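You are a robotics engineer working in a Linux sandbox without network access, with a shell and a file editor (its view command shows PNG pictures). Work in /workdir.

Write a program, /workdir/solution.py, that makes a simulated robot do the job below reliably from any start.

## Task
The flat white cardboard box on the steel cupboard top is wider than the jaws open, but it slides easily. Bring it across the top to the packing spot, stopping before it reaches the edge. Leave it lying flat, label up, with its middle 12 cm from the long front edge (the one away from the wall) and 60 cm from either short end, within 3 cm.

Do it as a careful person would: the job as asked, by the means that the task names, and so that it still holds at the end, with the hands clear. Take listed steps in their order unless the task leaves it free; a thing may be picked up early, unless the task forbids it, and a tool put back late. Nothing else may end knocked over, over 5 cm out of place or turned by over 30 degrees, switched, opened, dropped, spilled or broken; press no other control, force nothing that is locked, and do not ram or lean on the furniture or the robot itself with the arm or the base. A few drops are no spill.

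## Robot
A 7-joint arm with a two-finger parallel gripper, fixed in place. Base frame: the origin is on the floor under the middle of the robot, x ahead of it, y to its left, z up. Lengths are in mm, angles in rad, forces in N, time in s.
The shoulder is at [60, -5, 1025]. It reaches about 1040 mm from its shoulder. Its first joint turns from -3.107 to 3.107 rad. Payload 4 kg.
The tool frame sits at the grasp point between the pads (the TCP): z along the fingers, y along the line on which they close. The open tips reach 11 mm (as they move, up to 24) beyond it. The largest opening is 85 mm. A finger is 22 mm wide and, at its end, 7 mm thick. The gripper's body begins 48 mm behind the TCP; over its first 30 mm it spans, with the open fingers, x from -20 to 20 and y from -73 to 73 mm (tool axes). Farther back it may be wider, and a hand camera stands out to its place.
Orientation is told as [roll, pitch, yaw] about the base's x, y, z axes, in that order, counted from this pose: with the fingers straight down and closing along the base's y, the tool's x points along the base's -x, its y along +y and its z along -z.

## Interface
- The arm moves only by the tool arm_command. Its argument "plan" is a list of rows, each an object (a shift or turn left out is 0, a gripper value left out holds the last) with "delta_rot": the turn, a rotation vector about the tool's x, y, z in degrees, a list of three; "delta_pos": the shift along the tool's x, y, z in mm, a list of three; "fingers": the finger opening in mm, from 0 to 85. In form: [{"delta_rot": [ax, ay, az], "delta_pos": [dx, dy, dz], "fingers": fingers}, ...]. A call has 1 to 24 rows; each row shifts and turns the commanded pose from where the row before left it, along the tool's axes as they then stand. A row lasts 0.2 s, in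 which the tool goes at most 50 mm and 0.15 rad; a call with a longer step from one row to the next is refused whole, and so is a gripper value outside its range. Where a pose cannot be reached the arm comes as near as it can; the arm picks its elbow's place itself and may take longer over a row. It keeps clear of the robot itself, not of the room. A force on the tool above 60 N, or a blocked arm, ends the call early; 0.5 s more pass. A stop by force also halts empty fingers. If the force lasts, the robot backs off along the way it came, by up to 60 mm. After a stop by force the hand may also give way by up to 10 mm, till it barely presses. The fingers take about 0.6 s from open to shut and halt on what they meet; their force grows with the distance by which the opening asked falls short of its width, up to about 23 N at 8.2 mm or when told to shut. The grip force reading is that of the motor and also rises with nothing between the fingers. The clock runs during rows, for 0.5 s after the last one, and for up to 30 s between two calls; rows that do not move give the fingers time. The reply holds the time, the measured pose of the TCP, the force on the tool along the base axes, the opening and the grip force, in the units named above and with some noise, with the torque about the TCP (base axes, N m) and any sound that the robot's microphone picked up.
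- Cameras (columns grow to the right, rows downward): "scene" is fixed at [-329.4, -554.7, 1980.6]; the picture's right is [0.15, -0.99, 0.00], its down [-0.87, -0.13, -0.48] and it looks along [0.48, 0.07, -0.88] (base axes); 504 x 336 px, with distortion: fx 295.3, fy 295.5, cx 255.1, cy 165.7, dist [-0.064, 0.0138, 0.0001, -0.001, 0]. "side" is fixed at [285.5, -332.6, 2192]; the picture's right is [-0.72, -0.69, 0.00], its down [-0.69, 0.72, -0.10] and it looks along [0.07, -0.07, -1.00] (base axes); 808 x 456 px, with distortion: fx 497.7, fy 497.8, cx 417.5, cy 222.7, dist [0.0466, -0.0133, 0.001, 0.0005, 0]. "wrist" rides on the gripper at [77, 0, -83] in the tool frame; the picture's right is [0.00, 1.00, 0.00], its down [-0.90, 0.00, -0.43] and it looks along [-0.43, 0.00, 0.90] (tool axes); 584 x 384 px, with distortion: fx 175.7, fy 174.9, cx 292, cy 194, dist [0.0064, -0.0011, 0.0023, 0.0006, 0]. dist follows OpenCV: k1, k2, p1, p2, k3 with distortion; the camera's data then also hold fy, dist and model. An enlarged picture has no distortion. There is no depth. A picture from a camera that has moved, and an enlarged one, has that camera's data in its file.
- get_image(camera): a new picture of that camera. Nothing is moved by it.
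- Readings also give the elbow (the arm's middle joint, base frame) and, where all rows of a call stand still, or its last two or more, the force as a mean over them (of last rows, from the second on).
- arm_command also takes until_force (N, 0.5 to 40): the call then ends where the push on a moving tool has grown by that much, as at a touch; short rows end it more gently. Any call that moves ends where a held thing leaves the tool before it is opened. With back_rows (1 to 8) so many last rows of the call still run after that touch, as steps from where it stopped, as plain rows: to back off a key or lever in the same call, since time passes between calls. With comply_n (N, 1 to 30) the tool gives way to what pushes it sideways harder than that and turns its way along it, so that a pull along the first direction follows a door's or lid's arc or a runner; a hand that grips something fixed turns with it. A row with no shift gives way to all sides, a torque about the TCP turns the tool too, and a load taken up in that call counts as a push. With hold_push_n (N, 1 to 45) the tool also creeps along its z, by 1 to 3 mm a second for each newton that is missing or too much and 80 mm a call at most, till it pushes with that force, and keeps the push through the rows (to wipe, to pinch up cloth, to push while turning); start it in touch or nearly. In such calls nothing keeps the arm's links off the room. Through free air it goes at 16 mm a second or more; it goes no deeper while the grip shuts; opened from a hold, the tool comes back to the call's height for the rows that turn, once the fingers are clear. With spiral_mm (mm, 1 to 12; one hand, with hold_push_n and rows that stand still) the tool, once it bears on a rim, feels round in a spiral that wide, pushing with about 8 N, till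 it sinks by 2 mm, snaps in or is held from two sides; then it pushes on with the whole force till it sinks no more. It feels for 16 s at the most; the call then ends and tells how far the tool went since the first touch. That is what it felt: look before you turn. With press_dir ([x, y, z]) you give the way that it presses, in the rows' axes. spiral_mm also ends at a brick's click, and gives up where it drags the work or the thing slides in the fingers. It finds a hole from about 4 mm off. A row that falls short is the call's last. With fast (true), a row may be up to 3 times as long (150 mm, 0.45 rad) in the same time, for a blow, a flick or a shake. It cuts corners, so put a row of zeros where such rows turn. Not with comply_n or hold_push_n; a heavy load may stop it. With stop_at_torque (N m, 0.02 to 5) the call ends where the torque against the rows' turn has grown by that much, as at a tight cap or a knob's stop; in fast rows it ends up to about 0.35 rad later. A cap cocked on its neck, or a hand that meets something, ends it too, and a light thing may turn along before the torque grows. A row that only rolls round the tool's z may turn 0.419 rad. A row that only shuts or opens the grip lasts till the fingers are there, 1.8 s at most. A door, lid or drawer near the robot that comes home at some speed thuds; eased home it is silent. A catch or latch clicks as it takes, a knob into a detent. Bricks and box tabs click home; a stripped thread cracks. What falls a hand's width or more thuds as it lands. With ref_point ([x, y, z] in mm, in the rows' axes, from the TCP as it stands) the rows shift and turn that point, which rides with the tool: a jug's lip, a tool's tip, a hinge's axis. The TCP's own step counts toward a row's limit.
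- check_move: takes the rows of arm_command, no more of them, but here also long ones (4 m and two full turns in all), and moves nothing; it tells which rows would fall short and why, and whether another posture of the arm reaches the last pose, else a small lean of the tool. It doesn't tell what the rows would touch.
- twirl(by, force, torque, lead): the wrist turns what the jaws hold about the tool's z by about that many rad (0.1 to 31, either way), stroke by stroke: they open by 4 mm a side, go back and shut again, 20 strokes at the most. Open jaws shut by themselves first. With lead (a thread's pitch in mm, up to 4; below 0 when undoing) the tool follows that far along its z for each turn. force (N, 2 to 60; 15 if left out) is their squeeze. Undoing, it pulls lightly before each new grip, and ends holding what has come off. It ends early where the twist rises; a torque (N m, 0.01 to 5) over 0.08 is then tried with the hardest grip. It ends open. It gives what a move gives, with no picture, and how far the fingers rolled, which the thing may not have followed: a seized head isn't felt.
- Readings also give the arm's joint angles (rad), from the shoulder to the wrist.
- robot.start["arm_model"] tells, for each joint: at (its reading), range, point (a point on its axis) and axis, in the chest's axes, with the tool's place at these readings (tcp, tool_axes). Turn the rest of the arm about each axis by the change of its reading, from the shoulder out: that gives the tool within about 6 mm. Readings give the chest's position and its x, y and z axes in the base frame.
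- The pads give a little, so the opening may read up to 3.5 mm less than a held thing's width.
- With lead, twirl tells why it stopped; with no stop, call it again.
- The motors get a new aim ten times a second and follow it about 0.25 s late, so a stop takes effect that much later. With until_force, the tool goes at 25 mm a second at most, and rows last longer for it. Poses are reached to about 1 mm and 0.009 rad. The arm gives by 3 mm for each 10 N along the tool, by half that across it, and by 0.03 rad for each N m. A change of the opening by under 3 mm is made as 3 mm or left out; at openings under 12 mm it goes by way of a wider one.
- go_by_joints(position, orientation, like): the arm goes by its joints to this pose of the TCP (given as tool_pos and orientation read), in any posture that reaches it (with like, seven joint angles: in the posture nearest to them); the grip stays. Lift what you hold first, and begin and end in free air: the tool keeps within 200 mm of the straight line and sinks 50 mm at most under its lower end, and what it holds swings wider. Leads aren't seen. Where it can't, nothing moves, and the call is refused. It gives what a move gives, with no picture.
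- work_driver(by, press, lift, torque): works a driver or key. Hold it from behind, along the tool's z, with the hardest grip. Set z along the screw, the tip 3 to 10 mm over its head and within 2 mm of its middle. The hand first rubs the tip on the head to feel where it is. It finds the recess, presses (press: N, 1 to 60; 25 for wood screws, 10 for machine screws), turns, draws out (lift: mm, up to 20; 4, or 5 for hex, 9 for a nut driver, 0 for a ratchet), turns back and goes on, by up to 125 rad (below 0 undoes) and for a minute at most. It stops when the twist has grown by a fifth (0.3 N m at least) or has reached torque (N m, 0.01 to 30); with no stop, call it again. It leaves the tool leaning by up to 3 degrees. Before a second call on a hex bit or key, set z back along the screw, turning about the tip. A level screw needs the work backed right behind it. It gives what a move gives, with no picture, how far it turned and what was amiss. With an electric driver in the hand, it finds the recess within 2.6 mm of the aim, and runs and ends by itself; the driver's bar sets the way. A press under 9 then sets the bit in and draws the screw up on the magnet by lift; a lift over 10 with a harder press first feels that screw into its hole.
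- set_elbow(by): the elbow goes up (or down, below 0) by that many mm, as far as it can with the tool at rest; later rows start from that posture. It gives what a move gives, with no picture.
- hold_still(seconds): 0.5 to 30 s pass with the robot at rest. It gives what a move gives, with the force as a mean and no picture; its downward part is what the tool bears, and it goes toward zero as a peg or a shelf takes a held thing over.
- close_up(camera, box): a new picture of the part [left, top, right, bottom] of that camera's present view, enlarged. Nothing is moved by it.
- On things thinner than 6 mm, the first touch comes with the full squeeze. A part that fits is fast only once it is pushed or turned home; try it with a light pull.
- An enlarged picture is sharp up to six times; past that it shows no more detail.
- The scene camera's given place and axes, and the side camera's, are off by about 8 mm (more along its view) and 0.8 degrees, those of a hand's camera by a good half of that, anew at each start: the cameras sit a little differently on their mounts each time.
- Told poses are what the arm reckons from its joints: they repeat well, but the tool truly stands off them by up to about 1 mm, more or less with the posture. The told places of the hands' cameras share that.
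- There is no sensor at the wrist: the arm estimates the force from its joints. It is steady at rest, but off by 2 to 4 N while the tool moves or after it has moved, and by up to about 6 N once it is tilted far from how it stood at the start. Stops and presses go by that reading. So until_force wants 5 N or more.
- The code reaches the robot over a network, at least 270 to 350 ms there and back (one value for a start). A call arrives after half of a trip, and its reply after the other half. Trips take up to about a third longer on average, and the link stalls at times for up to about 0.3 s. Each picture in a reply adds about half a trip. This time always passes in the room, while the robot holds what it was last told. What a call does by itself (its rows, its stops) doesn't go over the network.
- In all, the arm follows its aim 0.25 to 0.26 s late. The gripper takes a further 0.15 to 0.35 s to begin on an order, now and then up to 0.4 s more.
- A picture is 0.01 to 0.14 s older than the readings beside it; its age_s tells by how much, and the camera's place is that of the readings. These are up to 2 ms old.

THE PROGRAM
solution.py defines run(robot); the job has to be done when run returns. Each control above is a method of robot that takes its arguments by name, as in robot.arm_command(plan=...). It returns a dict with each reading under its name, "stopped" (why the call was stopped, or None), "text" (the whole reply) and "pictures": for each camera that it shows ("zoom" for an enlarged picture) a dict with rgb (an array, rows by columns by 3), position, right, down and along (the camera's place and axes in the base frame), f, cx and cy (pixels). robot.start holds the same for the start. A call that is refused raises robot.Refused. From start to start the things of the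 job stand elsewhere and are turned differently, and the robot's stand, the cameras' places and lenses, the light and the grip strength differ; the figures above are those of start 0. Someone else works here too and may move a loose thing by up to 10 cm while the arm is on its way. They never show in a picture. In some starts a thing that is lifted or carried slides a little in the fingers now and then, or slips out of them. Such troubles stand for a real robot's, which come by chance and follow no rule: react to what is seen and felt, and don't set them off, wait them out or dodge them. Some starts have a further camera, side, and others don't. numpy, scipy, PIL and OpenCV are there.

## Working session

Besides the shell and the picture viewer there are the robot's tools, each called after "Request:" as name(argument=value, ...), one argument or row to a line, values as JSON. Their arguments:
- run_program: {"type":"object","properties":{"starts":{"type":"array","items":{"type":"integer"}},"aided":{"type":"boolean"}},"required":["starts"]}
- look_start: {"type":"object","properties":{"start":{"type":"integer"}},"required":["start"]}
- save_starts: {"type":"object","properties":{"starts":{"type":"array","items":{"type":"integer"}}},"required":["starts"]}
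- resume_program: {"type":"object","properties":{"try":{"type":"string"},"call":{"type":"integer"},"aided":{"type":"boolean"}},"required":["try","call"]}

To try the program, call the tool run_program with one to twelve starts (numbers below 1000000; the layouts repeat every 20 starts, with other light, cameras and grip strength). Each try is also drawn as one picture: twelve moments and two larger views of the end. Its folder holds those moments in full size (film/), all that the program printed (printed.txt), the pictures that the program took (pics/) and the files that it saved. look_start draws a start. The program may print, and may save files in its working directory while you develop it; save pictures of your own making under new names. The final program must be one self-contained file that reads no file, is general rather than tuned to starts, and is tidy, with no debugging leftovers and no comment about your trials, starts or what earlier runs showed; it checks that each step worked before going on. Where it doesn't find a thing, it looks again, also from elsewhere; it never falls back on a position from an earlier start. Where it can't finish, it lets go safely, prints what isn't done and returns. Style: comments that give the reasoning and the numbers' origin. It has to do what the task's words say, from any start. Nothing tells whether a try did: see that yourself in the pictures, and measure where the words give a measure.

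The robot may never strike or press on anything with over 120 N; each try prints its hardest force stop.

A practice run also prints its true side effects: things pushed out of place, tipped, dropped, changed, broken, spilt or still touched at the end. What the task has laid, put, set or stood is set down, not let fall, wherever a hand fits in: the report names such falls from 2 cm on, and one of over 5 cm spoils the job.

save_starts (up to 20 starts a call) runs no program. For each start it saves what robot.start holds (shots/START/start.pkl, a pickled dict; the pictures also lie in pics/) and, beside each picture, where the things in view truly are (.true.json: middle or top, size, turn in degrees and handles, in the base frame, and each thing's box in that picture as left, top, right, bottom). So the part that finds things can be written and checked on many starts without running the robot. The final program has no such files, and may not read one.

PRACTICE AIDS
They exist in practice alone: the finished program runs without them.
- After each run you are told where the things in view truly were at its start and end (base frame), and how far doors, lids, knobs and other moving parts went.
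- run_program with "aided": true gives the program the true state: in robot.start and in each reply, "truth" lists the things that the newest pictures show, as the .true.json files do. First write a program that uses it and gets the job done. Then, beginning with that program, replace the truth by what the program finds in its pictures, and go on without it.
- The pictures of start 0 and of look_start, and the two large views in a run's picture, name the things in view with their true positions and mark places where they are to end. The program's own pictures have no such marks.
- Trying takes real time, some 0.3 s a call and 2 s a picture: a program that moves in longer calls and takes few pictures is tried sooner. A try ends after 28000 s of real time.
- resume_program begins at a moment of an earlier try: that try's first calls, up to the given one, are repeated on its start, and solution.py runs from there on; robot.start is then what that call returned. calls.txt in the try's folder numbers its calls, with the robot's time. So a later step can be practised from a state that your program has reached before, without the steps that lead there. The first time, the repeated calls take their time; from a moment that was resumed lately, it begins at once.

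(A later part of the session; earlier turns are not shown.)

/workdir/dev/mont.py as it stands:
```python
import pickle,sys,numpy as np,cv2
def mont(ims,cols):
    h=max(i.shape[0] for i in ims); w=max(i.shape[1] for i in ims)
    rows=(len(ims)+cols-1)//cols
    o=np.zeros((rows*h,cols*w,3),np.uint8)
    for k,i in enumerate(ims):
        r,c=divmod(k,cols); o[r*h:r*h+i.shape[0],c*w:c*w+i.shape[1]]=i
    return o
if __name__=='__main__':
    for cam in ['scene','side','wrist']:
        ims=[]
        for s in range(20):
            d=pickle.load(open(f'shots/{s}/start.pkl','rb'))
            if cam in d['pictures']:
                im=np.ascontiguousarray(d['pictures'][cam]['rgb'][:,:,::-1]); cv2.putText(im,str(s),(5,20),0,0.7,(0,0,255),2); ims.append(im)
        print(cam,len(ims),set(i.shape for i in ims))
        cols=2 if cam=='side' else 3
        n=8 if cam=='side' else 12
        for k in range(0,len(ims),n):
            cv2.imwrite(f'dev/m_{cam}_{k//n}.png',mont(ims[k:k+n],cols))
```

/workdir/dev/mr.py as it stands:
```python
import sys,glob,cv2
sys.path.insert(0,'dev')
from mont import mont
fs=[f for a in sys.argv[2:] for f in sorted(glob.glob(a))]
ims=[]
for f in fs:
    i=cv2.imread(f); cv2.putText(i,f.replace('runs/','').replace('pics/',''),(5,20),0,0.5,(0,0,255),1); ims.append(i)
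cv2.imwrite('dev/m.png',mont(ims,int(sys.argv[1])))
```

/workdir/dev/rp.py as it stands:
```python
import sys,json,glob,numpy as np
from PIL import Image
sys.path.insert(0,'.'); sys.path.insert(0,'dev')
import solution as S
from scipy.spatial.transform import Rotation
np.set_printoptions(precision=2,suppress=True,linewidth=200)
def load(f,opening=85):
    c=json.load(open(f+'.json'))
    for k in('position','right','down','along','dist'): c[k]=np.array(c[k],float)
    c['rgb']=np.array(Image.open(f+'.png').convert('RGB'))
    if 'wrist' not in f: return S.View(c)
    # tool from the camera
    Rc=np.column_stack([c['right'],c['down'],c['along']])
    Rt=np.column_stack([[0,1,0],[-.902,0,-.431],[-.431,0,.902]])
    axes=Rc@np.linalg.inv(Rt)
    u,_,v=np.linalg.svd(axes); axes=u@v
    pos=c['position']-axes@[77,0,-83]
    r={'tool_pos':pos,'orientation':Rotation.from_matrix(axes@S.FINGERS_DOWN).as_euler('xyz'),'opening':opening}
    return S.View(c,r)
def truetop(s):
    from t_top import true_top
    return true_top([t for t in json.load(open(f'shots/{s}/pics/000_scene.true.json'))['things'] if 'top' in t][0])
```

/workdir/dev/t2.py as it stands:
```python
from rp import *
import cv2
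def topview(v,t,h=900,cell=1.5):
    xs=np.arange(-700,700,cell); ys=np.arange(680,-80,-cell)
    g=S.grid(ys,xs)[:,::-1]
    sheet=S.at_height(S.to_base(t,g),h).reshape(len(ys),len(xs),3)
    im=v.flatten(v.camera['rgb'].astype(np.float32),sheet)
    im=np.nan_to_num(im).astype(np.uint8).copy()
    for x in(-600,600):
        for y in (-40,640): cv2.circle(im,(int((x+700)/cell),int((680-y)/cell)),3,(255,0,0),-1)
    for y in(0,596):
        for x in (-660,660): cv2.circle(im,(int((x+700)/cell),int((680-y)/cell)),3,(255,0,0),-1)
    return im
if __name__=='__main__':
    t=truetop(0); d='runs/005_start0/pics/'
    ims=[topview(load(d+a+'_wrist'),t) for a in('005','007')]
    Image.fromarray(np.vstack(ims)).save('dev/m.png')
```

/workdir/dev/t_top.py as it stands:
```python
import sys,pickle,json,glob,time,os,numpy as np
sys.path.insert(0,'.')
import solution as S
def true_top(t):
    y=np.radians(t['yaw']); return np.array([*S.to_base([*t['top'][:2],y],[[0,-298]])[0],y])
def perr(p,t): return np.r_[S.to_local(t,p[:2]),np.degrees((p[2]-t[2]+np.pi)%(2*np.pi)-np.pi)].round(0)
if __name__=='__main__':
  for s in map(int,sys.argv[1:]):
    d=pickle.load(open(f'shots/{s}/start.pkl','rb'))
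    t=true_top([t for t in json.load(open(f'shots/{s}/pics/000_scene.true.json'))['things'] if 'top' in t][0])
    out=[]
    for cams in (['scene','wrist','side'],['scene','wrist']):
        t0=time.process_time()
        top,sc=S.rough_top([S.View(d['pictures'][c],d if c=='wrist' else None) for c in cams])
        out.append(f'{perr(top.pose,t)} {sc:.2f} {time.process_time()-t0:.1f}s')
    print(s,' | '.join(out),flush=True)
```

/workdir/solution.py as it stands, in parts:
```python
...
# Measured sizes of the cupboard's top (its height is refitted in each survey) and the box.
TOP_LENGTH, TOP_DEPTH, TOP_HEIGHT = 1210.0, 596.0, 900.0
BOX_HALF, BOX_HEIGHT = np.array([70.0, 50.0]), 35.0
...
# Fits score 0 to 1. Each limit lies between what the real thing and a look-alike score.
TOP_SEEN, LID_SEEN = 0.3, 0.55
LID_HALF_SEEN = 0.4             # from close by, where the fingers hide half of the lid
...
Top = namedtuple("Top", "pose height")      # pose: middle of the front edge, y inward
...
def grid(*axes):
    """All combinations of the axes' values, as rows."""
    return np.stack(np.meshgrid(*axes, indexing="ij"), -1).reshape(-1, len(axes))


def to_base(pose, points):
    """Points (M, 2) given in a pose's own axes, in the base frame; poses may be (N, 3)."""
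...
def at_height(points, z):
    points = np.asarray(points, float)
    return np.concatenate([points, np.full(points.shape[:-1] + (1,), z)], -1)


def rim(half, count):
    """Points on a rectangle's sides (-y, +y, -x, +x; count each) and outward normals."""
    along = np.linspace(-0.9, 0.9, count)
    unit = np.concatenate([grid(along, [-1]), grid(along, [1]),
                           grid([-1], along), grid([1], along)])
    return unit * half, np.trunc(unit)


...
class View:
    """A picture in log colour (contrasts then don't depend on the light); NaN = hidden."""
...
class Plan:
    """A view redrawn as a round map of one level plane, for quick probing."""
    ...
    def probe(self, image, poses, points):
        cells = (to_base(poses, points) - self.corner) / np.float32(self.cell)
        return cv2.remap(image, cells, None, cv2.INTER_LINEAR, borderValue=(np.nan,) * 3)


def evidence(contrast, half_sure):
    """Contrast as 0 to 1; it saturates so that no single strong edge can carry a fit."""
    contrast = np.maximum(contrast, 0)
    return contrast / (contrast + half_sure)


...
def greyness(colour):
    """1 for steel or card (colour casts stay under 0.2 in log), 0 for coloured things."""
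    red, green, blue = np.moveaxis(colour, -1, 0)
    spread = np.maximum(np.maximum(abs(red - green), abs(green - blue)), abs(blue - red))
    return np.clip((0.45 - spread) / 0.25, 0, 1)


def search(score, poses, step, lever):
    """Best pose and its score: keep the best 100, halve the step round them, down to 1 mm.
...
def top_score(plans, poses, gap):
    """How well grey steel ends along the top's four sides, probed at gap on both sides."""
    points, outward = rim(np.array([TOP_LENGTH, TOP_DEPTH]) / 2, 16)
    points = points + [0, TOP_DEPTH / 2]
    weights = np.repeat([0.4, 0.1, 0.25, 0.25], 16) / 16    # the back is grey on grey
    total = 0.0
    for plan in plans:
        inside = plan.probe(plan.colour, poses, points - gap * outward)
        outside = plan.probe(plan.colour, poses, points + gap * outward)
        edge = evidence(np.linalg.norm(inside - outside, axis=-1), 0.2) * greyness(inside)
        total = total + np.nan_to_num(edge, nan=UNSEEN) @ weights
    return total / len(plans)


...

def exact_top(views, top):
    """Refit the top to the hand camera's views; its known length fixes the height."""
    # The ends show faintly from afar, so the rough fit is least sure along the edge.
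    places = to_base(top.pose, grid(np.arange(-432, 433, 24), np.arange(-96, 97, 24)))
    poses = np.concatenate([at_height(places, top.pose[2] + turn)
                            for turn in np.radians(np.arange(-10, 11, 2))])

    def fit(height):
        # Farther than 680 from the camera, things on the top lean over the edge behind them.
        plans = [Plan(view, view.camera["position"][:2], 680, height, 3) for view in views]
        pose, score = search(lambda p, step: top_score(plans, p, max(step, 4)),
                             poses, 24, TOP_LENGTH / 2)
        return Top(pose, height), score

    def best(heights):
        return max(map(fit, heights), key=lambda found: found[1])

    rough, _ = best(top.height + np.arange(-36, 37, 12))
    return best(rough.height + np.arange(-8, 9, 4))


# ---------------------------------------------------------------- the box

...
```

View /workdir/dev/m.png

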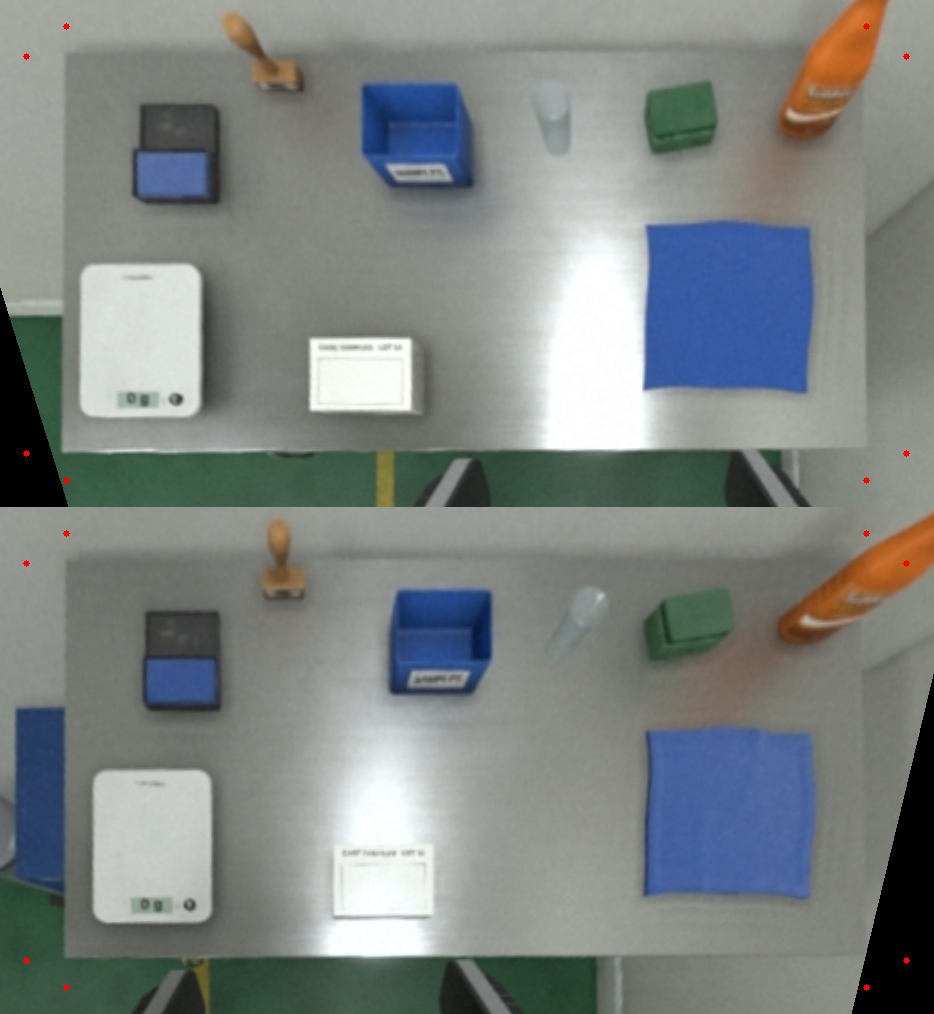

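```bash
cd /workdir && cat > dev/data.py <<'E'
from rp import *
import pickle,re,os
def pairs(pattern='runs/*'):
    out=[]
    for f in sorted(glob.glob('runs/003_*/data.pkl')):
        if not glob.fnmatch.fnmatch(os.path.dirname(f),pattern): continue
        D=pickle.load(open(f,'rb'))
        from t_top import true_top
        out.append((f[5:-9],true_top(D[0]['top']),[S.View(d['pic'],d['r']) for d in D[:2]]))
    for d in sorted(glob.glob(pattern)):
        if int(os.path.basename(d)[:3])<5: continue
        s=int(re.search(r'start(\d+)',d).group(1))
        t=truetop(s%20)
        fs=sorted(glob.glob(d+'/pics/*_wrist.json'))[1:]
        hi=[f[:-5] for f in fs if json.load(open(f))['position'][2]>1300]
        for a,b in zip(hi[::2],hi[1::2]):
            out.append((d[5:]+'/'+a[-9:-6],t,[load(a),load(b)]))
    return out
E
cat > dev/t3.py <<'E'
from data import *
from t_top import perr
S.TOP_LENGTH=1200.
def mk(hs,n,w):
    def top_score(plans, poses, gap):
        points, outward = S.rim(np.array([S.TOP_LENGTH, S.TOP_DEPTH]) / 2, n)
        points = points + [0, S.TOP_DEPTH / 2]
        weights = np.repeat(w, n) / n
        total = 0.0
        for plan in plans:
            inside = plan.probe(plan.colour, poses, points - gap * outward)
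            outside = plan.probe(plan.colour, poses, points + gap * outward)
            edge = S.evidence(np.linalg.norm(inside - outside, axis=-1), hs) * S.greyness(inside)
            total = total + np.nan_to_num(edge, nan=S.UNSEEN) @ weights
        return total / len(plans)
    return top_score
for name,t,views in pairs():
    o=[]
    for R,hs,gap in((680,.2,6),(1000,.2,6),(1000,.1,6)):
        sc=mk(hs,16,[.4,.1,.25,.25])
        plans=[S.Plan(v,v.camera['position'][:2],R,900,3) for v in views]
        xs=np.arange(-432,433,2)
        best=np.zeros(len(xs))
        for y in range(-12,13,3):
            for a in(-.01,-.005,0,.005,.01):
                poses=S.at_height(S.to_base(t,S.grid(xs,[y])),t[2]+a)
                best=np.maximum(best,sc(plans,poses,gap))
        near=abs(xs)<=20
        i=np.argmax(best*near); j=np.argmax(best*~near)
        o.append(f'{xs[i]:4d} {best[i]:.3f} | {xs[j]:4d} {best[i]-best[j]:+.3f}')
    print(f'{name:18s}','   ||'.join(o),flush=True)
E
OMP_NUM_THREADS=1 python3 dev/t3.py
```

```text
003_start1           -2 0.449 | -328 +0.076   ||   2 0.514 | -328 +0.130   ||   0 0.608 |  222 +0.154
003_start11           0 0.437 |  230 +0.075   ||  -4 0.455 |  232 +0.064   ||  -4 0.543 |  232 +0.084
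003_start12           6 0.443 |  226 +0.073   ||   4 0.471 |  224 +0.088   ||   4 0.558 |  224 +0.104
003_start14          -4 0.457 |  220 +0.082   ||  -4 0.533 |  222 +0.141   ||  -4 0.631 |  222 +0.161
003_start18          -4 0.435 |  232 +0.054   ||  -2 0.472 | -334 +0.084   ||  -2 0.561 |  230 +0.100
003_start19          -2 0.452 | -336 +0.061   ||  -4 0.482 | -336 +0.081   || -12 0.576 |  218 +0.106
003_start3           -6 0.467 |  218 +0.070   ||  -8 0.514 |  218 +0.104   ||  -8 0.610 |  218 +0.123
003_start30          -4 0.430 |  218 +0.065   ||  -4 0.458 |  218 +0.092   ||  -2 0.540 |  218 +0.106
003_start5            4 0.436 |  228 +0.052   ||  16 0.449 |   54 +0.044   ||  16 0.541 |   54 +0.064
003_start7            2 0.440 |  224 +0.074   ||   2 0.524 |  224 +0.150   ||   4 0.625 |  226 +0.174
005_start0/005       -2 0.438 | -332 +0.024   ||  -4 0.541 | -334 +0.108   ||  -4 0.654 | -334 +0.157
005_start0/018       -2 0.489 | -332 +0.069   ||  -2 0.572 | -332 +0.130   ||  -2 0.666 | -332 +0.157
005_start0/024        0 0.430 | -334 +0.031   ||  -4 0.468 | -334 +0.068   ||   0 0.553 | -334 +0.095
005_start0/036        0 0.446 | -332 +0.046   ||  -4 0.521 | -332 +0.111   ||  -2 0.619 | -332 +0.150
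005_start0/058       -6 0.439 | -332 +0.031   ||  -2 0.523 | -330 +0.097   ||  -4 0.627 | -330 +0.140
005_start10/005      -8 0.456 |   38 +0.048   ||  -2 0.524 |  218 +0.093   ||  -8 0.625 |   32 +0.109
005_start10/036     -10 0.418 | -342 +0.030   || -10 0.480 |  214 +0.078   || -10 0.575 |   32 +0.095
005_start11/005       0 0.417 | -330 +0.028   ||  -6 0.443 |  232 +0.046   ||  -4 0.522 |  230 +0.055
005_start11/031       0 0.402 | -330 +0.010   ||  -8 0.431 | -330 +0.035   ||  -2 0.514 | -330 +0.064
005_start12/005       8 0.441 | -324 +0.050   ||   6 0.455 | -326 +0.064   ||   4 0.551 |  228 +0.096
005_start12/028       8 0.408 | -322 +0.021   ||   4 0.440 | -322 +0.048   ||   4 0.529 | -324 +0.083
005_start36/005      -2 0.459 | -332 +0.042   ||  -2 0.548 | -332 +0.116   ||  -2 0.653 | -332 +0.161
005_start36/027      -2 0.473 | -334 +0.053   ||  -2 0.568 | -332 +0.129   ||   0 0.665 | -332 +0.162
005_start5/005        6 0.420 | -328 +0.031   ||  16 0.451 |   50 +0.035   ||  18 0.547 |   22 +0.043
```

```bash
cd /workdir && cat > dev/t4.py <<'E'
from data import *
from t2 import topview
P={n:(t,v) for n,t,v in pairs()}
ims=[]
for n in sys.argv[1:]:
    t,views=P[n]
    ims.append(np.hstack([topview(v,t,cell=1.8) for v in views]))
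Image.fromarray(np.vstack(ims)).save('dev/m.png')
E
OMP_NUM_THREADS=1 python3 dev/t4.py 005_start5/005 005_start11/031 005_start10/036
```

```text
(no output)
```

View /workdir/dev/m.png

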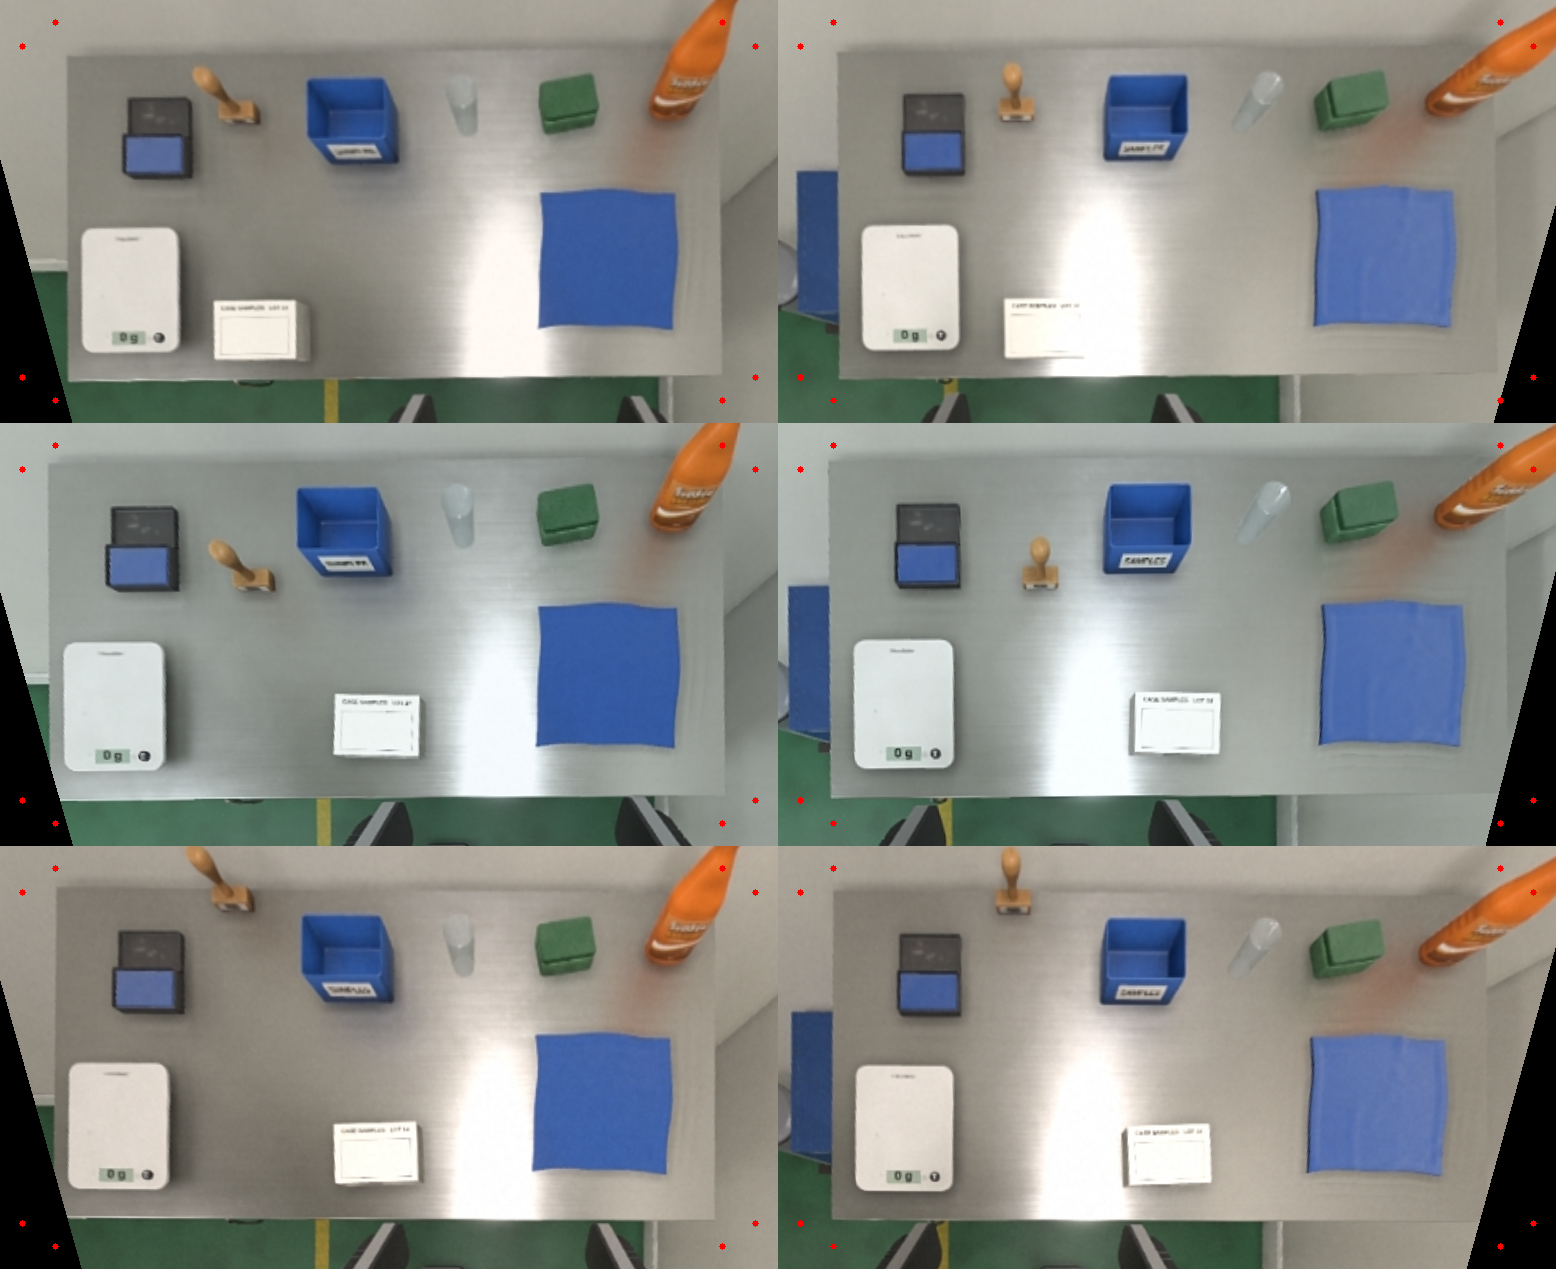

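```bash
cd /workdir && cp solution.py dev/solution_v1.py && python3 - <<'E'
s=open('solution.py').read()
a=s.index('def exact_top'); b=s.index('# ---------------------------------------------------------------- the box')
new='''def exact_top(views, top):
    """Refit the top to two views of the hand camera, one from each side of its middle."""
    def fit(views, radius, around, reach, step, least_gap):
        plans = [Plan(view, view.camera["position"][:2], radius, top.height, 3)
                 for view in views]
        steps = step / np.array([1, 1, TOP_LENGTH / 2])
        offsets = grid(*(np.arange(-n, n + 1) for n in reach)) * steps
        poses = np.column_stack([to_base(around, offsets[:, :2]), around[2] + offsets[:, 2]])
        return search(lambda p, step: top_score(plans, p, max(step, least_gap)),
                      poses, step, TOP_LENGTH / 2)

    # The ends show faintly from afar, so the rough fit is least sure along the edge.
    whole, score = fit(views, 1000, top.pose, (18, 4, 4), 24, 10)
    # The camera's tilt misplaces a far end by up to 25 mm, so each view measures its own.
    halves = [fit([view], 680, whole, (2, 2, 1), 8, 4)[0] for view in views]
    return Top(np.mean(halves, 0), top.height), score


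'''
s=s[:a]+new+s[b:]
s=s.replace('TOP_LENGTH, TOP_DEPTH, TOP_HEIGHT = 1210.0','TOP_LENGTH, TOP_DEPTH, TOP_HEIGHT = 1200.0')
open('solution.py','w').write(s)
E
cat > dev/t5.py <<'E'
from data import *
from t_top import perr
import time
def mk(hs,n,w):
    def top_score(plans, poses, gap):
        points, outward = S.rim(np.array([S.TOP_LENGTH, S.TOP_DEPTH]) / 2, n)
        points = points + [0, S.TOP_DEPTH / 2]
        weights = np.repeat(w, n) / n
        total = 0.0
        for plan in plans:
            inside = plan.probe(plan.colour, poses, points - gap * outward)
            outside = plan.probe(plan.colour, poses, points + gap * outward)
            edge = S.evidence(np.linalg.norm(inside - outside, axis=-1), hs) * S.greyness(inside)
            total = total + np.nan_to_num(edge, nan=S.UNSEEN) @ weights
        return total / len(plans)
    return top_score
orig=S.search
rng=np.random.default_rng(0)
for name,t,views in pairs():
    o=[]
    t0=np.r_[S.to_base(t,[rng.uniform([-200,-40],[200,40])])[0],t[2]+rng.uniform(-.05,.05)]
    for hs in(.2,.1):
        S.top_score=mk(hs,16,[.4,.1,.25,.25])
        log=[]
        def s2(*a):
            r=orig(*a); log.append(r); return r
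        S.search=s2
        c=time.process_time()
        top,sc=S.exact_top(views,S.Top(t0,900.))
        o.append(f'{sc:.2f} '+' '.join(f'{str(perr(p,t)[:2].astype(int)):9s}' for p,_ in log)+f' -> {str(perr(top.pose,t)[:2].astype(int)):9s} {time.process_time()-c:.1f}s')
    print(f'{name:18s}','  || '.join(o),flush=True)
E
OMP_NUM_THREADS=1 python3 dev/t5.py
```

```text
003_start1         0.55 [4 4]     [1 4]     [-2  2]   -> [0 3]     2.0s  || 0.64 [4 6]     [1 3]     [-2  2]   -> [0 3]     1.2s
003_start11        0.52 [-3 13]   [4 6]     [-5  9]   -> [-1  8]   1.9s  || 0.61 [-3 13]   [3 5]     [-5  9]   -> [-1  7]   1.5s
003_start12        0.53 [4 9]     [11  4]   [2 6]     -> [7 5]     2.6s  || 0.62 [4 9]     [11  4]   [3 6]     -> [7 5]     1.3s
003_start14        0.56 [-4  5]   [-1  6]   [-6  1]   -> [-4  3]   1.4s  || 0.65 [-4  6]   [-2  6]   [-6  1]   -> [-4  4]   1.1s
003_start18        0.53 [-3 10]   [2 9]     [-11  11] -> [-5 10]   1.0s  || 0.61 [-4 14]   [2 9]     [-11  11] -> [-4 10]   0.9s
003_start19        0.55 [-8  3]   [-3  0]   [-8 -3]   -> [-6 -1]   0.9s  || 0.65 [-8  3]   [-2  1]   [-8 -3]   -> [-5 -1]   1.1s
003_start3         0.56 [-6 15]   [-4 15]   [-11  13] -> [-8 14]   1.1s  || 0.66 [-8 19]   [-4 15]   [-12  15] -> [-8 15]   1.4s
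003_start30        0.51 [1 8]     [0 4]     [-10   7] -> [-5  6]   1.0s  || 0.59 [1 7]     [0 5]     [-10   7] -> [-5  6]   1.4s
003_start5         0.51 [13  3]   [0 0]     [10  6]   -> [5 3]     1.3s  || 0.59 [10  5]   [0 0]     [9 6]     -> [4 3]     1.2s
003_start7         0.56 [3 8]     [4 8]     [-2  4]   -> [1 6]     1.1s  || 0.66 [4 7]     [ 5 10]   [-1  5]   -> [2 7]     1.1s
005_start0/005     0.57 [-7  9]   [1 7]     [-3  7]   -> [-1  7]   1.1s  || 0.68 [-8  9]   [1 7]     [-3  7]   -> [-1  7]   1.1s
005_start0/018     0.59 [ 0 11]   [-1  5]   [-2  8]   -> [-2  6]   1.2s  || 0.69 [ 3 11]   [-1  5]   [-2  8]   -> [-2  7]   1.1s
005_start0/024     0.49 [1 8]     [0 5]     [-7  6]   -> [-3  6]   1.1s  || 0.58 [ 5 11]   [1 5]     [-7  6]   -> [-3  6]   1.3s
005_start0/036     0.55 [ 1 11]   [-2  4]   [-3 11]   -> [-2  8]   1.2s  || 0.64 [ 1 11]   [-2  4]   [-3 11]   -> [-2  7]   1.3s
005_start0/058     0.56 [-8  8]   [-3  5]   [0 9]     -> [-2  7]   1.2s  || 0.66 [-8  8]   [-3  5]   [0 9]     -> [-2  7]   1.6s
005_start10/005    0.58 [-10  13] [-15   9] [-3  6]   -> [-9  8]   1.0s  || 0.67 [-10  13] [-15   9] [-3  6]   -> [-9  8]   1.0s
005_start10/036    0.53 [-6 13]   [-15   9] [-4  7]   -> [-10   8] 1.2s  || 0.62 [-10  12] [-15   9] [-4  8]   -> [-9  9]   1.1s
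005_start11/005    0.52 [-3 13]   [5 7]     [-6 13]   -> [-1 10]   1.0s  || 0.61 [-3 15]   [5 7]     [-6 13]   -> [-1 10]   1.1s
005_start11/031    0.49 [-1 12]   [2 7]     [-7 11]   -> [-2  9]   1.1s  || 0.59 [-3 14]   [2 7]     [-6 11]   -> [-2  9]   1.0s
005_start12/005    0.53 [6 6]     [10  3]   [3 6]     -> [6 4]     0.9s  || 0.63 [ 7 11]   [10  2]   [2 6]     -> [6 4]     1.1s
005_start12/028    0.50 [3 9]     [14  3]   [0 7]     -> [7 5]     0.9s  || 0.60 [4 9]     [7 4]     [0 8]     -> [4 6]     1.0s
005_start36/005    0.57 [-7  5]   [-2  0]   [-2  3]   -> [-2  1]   1.2s  || 0.68 [-6  5]   [-2  0]   [-2  3]   -> [-2  2]   1.0s
005_start36/027    0.58 [-3  7]   [-4  1]   [0 3]     -> [-2  2]   1.1s  || 0.68 [-4  7]   [-4  1]   [-1  4]   -> [-2  2]   1.3s
005_start5/005     0.51 [17  5]   [ 0 -1]   [10  6]   -> [5 3]     1.2s  || 0.60 [17  6]   [-1  0]   [10  6]   -> [5 3]     1.2s
```

```bash
cd /workdir && sed -i 's/for R,hs,gap in(.*/for R,hs,gap in((1000,.2,10),(1000,.1,10),(1000,.1,24)):/; s/for R,hs,gap in ((.*/for R,hs,gap in((1000,.2,10),(1000,.1,10),(1000,.1,24)):/; s/near=abs(xs)<=20/near=abs(xs)<=50/' dev/t3.py && (OMP_NUM_THREADS=1 python3 dev/t3.py > dev/o1.txt &) ; cat > dev/t6.py <<'E'
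import sys; sys.path.insert(0,'.'); sys.path.insert(0,'dev')
import solution as S, runpy, numpy as np
ev=S.evidence
S.evidence=lambda c,h: ev(c,0.1 if h==0.2 else h)
sys.argv=['x']+[str(i) for i in range(40)]
runpy.run_path('dev/t_top.py',run_name='__main__')
E
OMP_NUM_THREADS=1 python3 dev/t6.py; cat dev/o1.txt
```

```text
0 [-1.  6.  1.] 0.68 7.0s | [-15.   0.   1.] 0.63 4.6s
1 [-13.   6.  -2.] 0.63 6.7s | [-18.   6.  -2.] 0.56 5.2s
2 [-27.  14.   1.] 0.64 6.3s | [-34.   8.   0.] 0.57 2.3s
3 [-22.  21.   1.] 0.57 3.6s | [-33.  28.  -2.] 0.50 2.1s
4 [-7. 11. -2.] 0.66 3.3s | [35. 13.  1.] 0.57 2.6s
5 [ 9. 11. -2.] 0.64 3.4s | [15.  7. -1.] 0.59 2.0s
6 [-13.  24.  -1.] 0.64 4.0s | [-23.  24.  -1.] 0.55 2.7s
7 [-36.  20.  -2.] 0.65 4.9s | [-28.  27.  -1.] 0.59 2.2s
8 [-30.   4.  -1.] 0.64 3.9s | [-29.   3.  -1.] 0.54 3.6s
9 [ 2.  3. -1.] 0.62 5.8s | [ 5.  6. -0.] 0.59 2.6s
10 [15. -8.  0.] 0.55 4.0s | [28. -6. -7.] 0.48 4.2s
11 [-5. 17.  1.] 0.66 5.6s | [-14.  19.   1.] 0.58 3.6s
12 [-11.  13.  -1.] 0.66 5.5s | [-17.  16.  -2.] 0.59 3.5s
13 [11.  3. -1.] 0.64 6.0s | [18.  0.  0.] 0.56 3.1s
14 [-26.   2.  -1.] 0.68 4.2s | [-43.   8.  -0.] 0.62 3.2s
15 [ 2. 12. -1.] 0.65 4.0s | [-5. 20.  0.] 0.56 2.9s
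16 [-13.  -1.  -2.] 0.65 5.4s | [-10.  10.  -0.] 0.61 4.0s
17 [16.  2.  0.] 0.70 4.3s | [19. -3.  1.] 0.63 3.2s
18 [-17.  12.  -2.] 0.60 5.4s | [16. -7.  2.] 0.48 3.5s
19 [-23.  19.  -1.] 0.66 4.0s | [-17.  24.  -0.] 0.57 3.0s
20 [-15.   4.   1.] 0.68 4.6s | [-13.   6.   1.] 0.62 3.0s
21 [-24.   7.  -2.] 0.59 4.4s | [-26.   5.  -2.] 0.58 2.7s
22 [-16.   5.  -1.] 0.65 4.1s | [-15.  -4.   2.] 0.56 3.3s
23 [13. 26. -0.] 0.57 5.6s | [ 4. 27.  0.] 0.51 3.1s
24 [ 1. 16. -0.] 0.63 5.5s | [18. 35.  3.] 0.58 3.9s
25 [-4. 18.  0.] 0.63 4.5s | [-32.  11.  -1.] 0.58 2.5s
26 [-23.   3.   0.] 0.66 4.4s | [-20.   7.   2.] 0.60 3.7s
27 [-2. 18. -1.] 0.66 3.6s | [31. 17.  0.] 0.58 2.5s
28 [11. 17. -2.] 0.68 4.3s | [12. 19. -1.] 0.60 4.0s
29 [-2.  6. -3.] 0.59 5.4s | [13.  6. -0.] 0.58 3.5s
30 [-9.  5. -1.] 0.67 4.8s | [-1. -0.  2.] 0.60 3.2s
31 [ 7.  8. -0.] 0.60 4.4s | [ 3. 10.  3.] 0.54 3.3s
32 [12. -8. -0.] 0.63 5.0s | [23. -1.  1.] 0.56 3.8s
33 [-1. -7. -2.] 0.64 4.3s | [53.  2.  1.] 0.57 3.6s
34 [-5. 28.  1.] 0.62 4.4s | [235.  36.   2.] 0.52 3.2s
35 [-23.   0.  -0.] 0.63 4.1s | [-37. -11.   0.] 0.54 3.0s
36 [16.  5. -1.] 0.61 3.8s | [19.  4. -1.] 0.50 3.0s
37 [ 3. 22.  1.] 0.59 5.6s | [ 2. 20.  1.] 0.53 4.1s
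38 [-6. 11.  1.] 0.65 5.9s | [17.  5.  2.] 0.57 4.0s
39 [-1. -5.  1.] 0.60 5.3s | [ -8. -10.  -1.] 0.53 4.5s
003_start1            4 0.544 |  212 +0.127   ||   4 0.637 |  220 +0.142   ||   0 0.644 |  204 +0.078
003_start11          -2 0.522 |  220 +0.094   ||  -2 0.613 |  220 +0.112   ||  -2 0.664 |  210 +0.086
003_start12           4 0.530 |  226 +0.106   ||   4 0.619 |  224 +0.119   ||   8 0.632 |  212 +0.061
003_start14           0 0.555 |  222 +0.127   ||   0 0.651 |  222 +0.145   ||  10 0.646 |  216 +0.078
003_start18          -4 0.525 |  214 +0.096   ||  -2 0.610 |  218 +0.110   ||  -4 0.650 |  202 +0.058
003_start19         -12 0.546 |  220 +0.117   || -12 0.648 |  220 +0.141   ||   2 0.692 |  226 +0.129
003_start3           -6 0.556 |  220 +0.115   ||  -6 0.649 |  220 +0.127   ||  -4 0.654 |  206 +0.081
003_start30          -2 0.506 |  212 +0.096   ||   0 0.590 |  212 +0.108   ||  -8 0.639 |  208 +0.062
003_start5           16 0.502 |  228 +0.068   ||  10 0.594 |   56 +0.085   ||   8 0.659 |  204 +0.092
003_start7            4 0.556 |  228 +0.143   ||   4 0.654 |  228 +0.158   ||   6 0.659 |  218 +0.091
005_start0/005       -8 0.574 | -334 +0.123   ||  -8 0.679 | -334 +0.165   || -18 0.672 |  236 +0.116
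005_start0/018        0 0.593 | -332 +0.132   ||   4 0.686 |  222 +0.153   ||  18 0.688 |  214 +0.104
005_start0/024        2 0.489 | -334 +0.072   ||   2 0.570 |  238 +0.087   ||  12 0.577 |  228 +0.041
005_start0/036        2 0.548 | -338 +0.118   ||   2 0.640 |  236 +0.141   ||  12 0.641 |  234 +0.085
005_start0/058       -8 0.550 | -332 +0.103   ||  -8 0.649 | -332 +0.142   ||  16 0.649 |  250 +0.098
005_start10/005      -8 0.572 |  220 +0.113   ||  -8 0.670 |  220 +0.132   || -10 0.661 |  206 +0.099
005_start10/036     -10 0.531 | -340 +0.097   || -10 0.623 |  216 +0.116   ||  18 0.624 |  224 +0.079
005_start11/005      -2 0.512 | -328 +0.081   ||  -2 0.604 |  232 +0.110   ||   8 0.654 |  234 +0.107
005_start11/031      -2 0.490 | -330 +0.060   ||  -4 0.579 | -328 +0.093   ||  14 0.636 |  190 +0.086
005_start12/005       8 0.521 | -326 +0.091   ||   8 0.615 |  230 +0.114   ||  14 0.666 |  240 +0.111
005_start12/028       4 0.500 | -322 +0.078   ||   4 0.592 |  232 +0.101   ||  24 0.636 |  208 +0.083
005_start36/005       0 0.570 | -332 +0.120   ||  -6 0.676 |  224 +0.150   || -18 0.697 |  200 +0.115
005_start36/027      -4 0.584 | -332 +0.126   ||  -4 0.676 |  224 +0.148   ||  10 0.697 |  238 +0.114
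005_start5/005       18 0.509 |   56 +0.063   ||  18 0.602 |   56 +0.072   ||  -6 0.646 |   52 +0.077
```

```bash
cd /workdir && sed -i 's/axis=-1), 0.2) \* greyness(inside)/axis=-1), 0.1) * greyness(inside)/; s/^TOP_SEEN, LID_SEEN = 0.3, 0.55/TOP_SEEN, LID_SEEN = 0.42, 0.55/' solution.py && grep -n "0.1) \* greyness\|^TOP_SEEN" solution.py; cat runs/005_start36/printed.txt runs/005_start36/calls.txt; ls runs/005_start36/pics | grep png; python3 dev/mr.py 3 'runs/005_start36/pics/0[12]*_wrist.png' 'runs/005_start36/pics/03*_wrist.png'
```

```text
30:TOP_SEEN, LID_SEEN = 0.42, 0.55
209:        edge = evidence(np.linalg.norm(inside - outside, axis=-1), 0.1) * greyness(inside)
The box lies 147 mm from the front edge, -167 mm from midway between the ends: 170 mm from the spot.
The box did not follow the fingertips; looking again.
The box lies 131 mm from the front edge, -65 mm from midway between the ends: 66 mm from the spot.
Not done: a move was stopped (stopped in row 2: the held thing left the tool; the commanded pose is now the measured one).
1 9.7 s arm_command
2 17.6 s go_by_joints
3 18.0 s get_image
4 21.6 s go_by_joints
5 21.9 s get_image
6 46.9 s arm_command
7 48.9 s arm_command
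8 49.3 s get_image
9 50.6 s arm_command
10 54.5 s arm_command
11 56.3 s arm_command
12 56.7 s get_image
13 60.0 s arm_command
14 60.4 s get_image
15 62.3 s arm_command
16 64.2 s arm_command
17 66.6 s arm_command
18 69.0 s arm_command
19 72.0 s go_by_joints
20 72.4 s get_image
21 77.2 s go_by_joints
22 77.5 s get_image
23 101.3 s arm_command
24 104.4 s arm_command
25 104.8 s get_image
26 106.1 s arm_command
27 110.0 s arm_command
28 111.9 s arm_command
29 112.2 s get_image
30 115.2 s arm_command
31 115.5 s get_image
32 116.9 s arm_command
33 118.9 s arm_command
34 120.2 s arm_command
000_scene.png
000_side.png
000_wrist.png
005_wrist.png
007_wrist.png
011_wrist.png
016_wrist.png
019_wrist.png
027_wrist.png
030_wrist.png
034_wrist.png
039_wrist.png
041_wrist.png
```

View /workdir/dev/m.png

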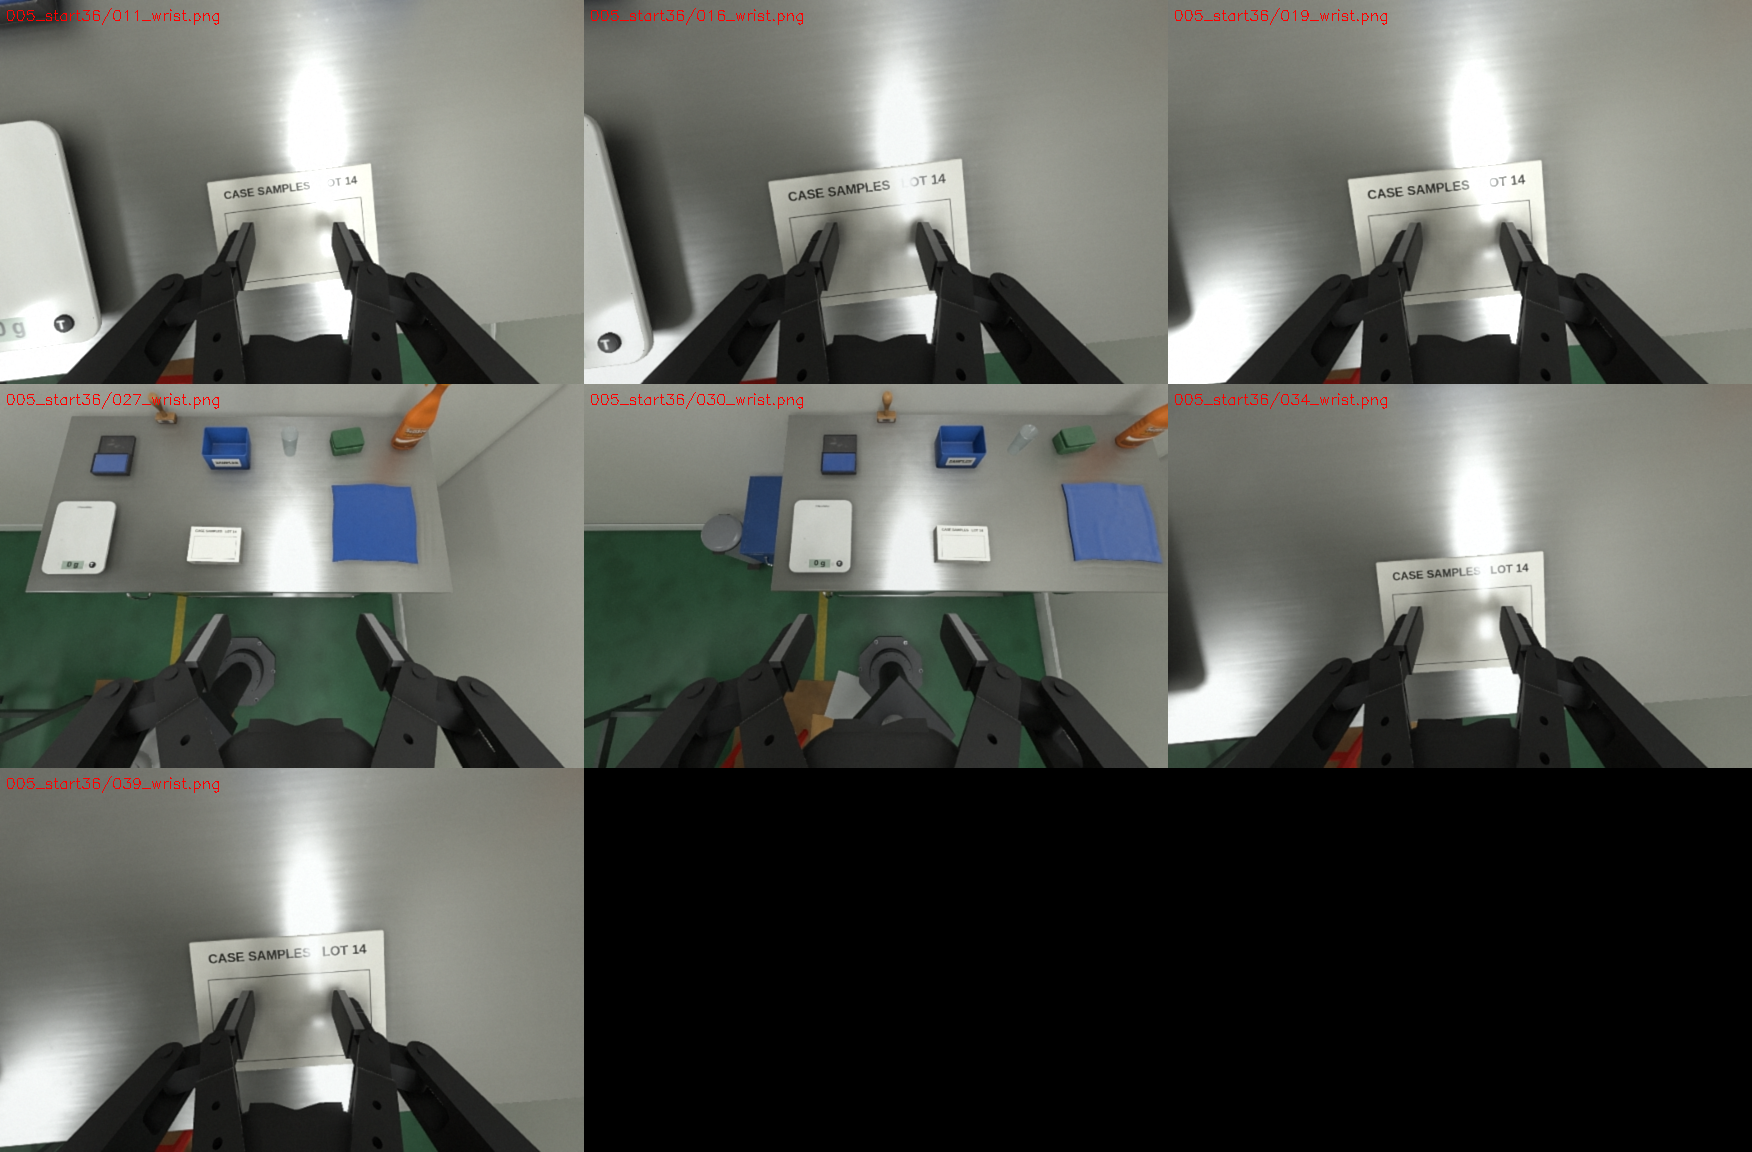

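```bash
cd /workdir && cat > dev/t7.py <<'E'
from rp import *
for f in sorted(glob.glob('runs/005_*/pics/*_wrist.json')):
    c=json.load(open(f))
    if c['position'][2]<1100:
        Rc=np.column_stack([c['right'],c['down'],c['along']])
        Rt=np.column_stack([[0,1,0],[-.902,0,-.431],[-.431,0,.902]])
        axes=Rc@np.linalg.inv(Rt)
        pos=c['position']-axes@[77,0,-83]
        print(f[5:-11],(pos+axes@S.TIP).round(1),np.degrees(np.arccos(-axes[2,2])).round(0))
E
python3 dev/t7.py
```

```text
005_start0/pics/011 [ 432.4 -418.7  933.9] 20.0
005_start0/pics/030 [ 429.9 -417.4  937.5] 20.0
005_start0/pics/043 [ 406.9 -433.3  961.9] 20.0
005_start0/pics/048 [ 404.3 -435.5  933.9] 20.0
005_start0/pics/050 [ 364.8 -488.2  933.8] 20.0
005_start0/pics/052 [ 321.6 -538.1  933.8] 20.0
005_start10/pics/012 [ 763.2 -502.6  949.3] 37.0
005_start10/pics/017 [ 757.8 -491.7  935.2] 35.0
005_start10/pics/020 [ 674.3 -476.4  934.8] 23.0
005_start10/pics/022 [ 586.9 -461.8  934.5] 20.0
005_start10/pics/025 [ 501.8 -447.1  934.6] 20.0
005_start10/pics/027 [ 412.  -445.9  934.7] 20.0
005_start10/pics/030 [ 324.8 -446.5  934.9] 20.0
005_start11/pics/012 [ 598.3 -384.5  963.8] 20.0
005_start11/pics/017 [ 592.  -385.6  934.6] 20.0
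005_start11/pics/020 [ 502.7 -413.3  934.7] 21.0
005_start11/pics/022 [ 407.6 -440.2  934.6] 20.0
005_start11/pics/025 [ 320.1 -465.9  934.7] 20.0
005_start12/pics/011 [ 480.6 -617.7  964.7] 20.0
005_start12/pics/016 [ 475.4 -614.6  934.2] 20.0
005_start12/pics/019 [ 394.9 -576.2  934. ] 20.0
005_start12/pics/021 [ 311.9 -533.8  933.9] 20.0
005_start36/pics/011 [ 421.2 -464.3  957.6] 20.0
005_start36/pics/016 [ 416.1 -466.8  934.4] 20.0
005_start36/pics/019 [ 351.2 -516.   934.3] 20.0
005_start36/pics/034 [ 338.5 -526.8  955.6] 20.0
005_start36/pics/039 [ 333.9 -527.3  934. ] 21.0
005_start36/pics/041 [ 281.5 -566.6  934. ] 20.0
005_start5/pics/012 [ 486.7 -314.6  949.1] 20.0
005_start5/pics/017 [ 482.2 -316.7  934.9] 20.0
005_start5/pics/020 [ 419.7 -407.5  935. ] 20.0
005_start5/pics/022 [ 352.6 -499.6  935.1] 20.0
```

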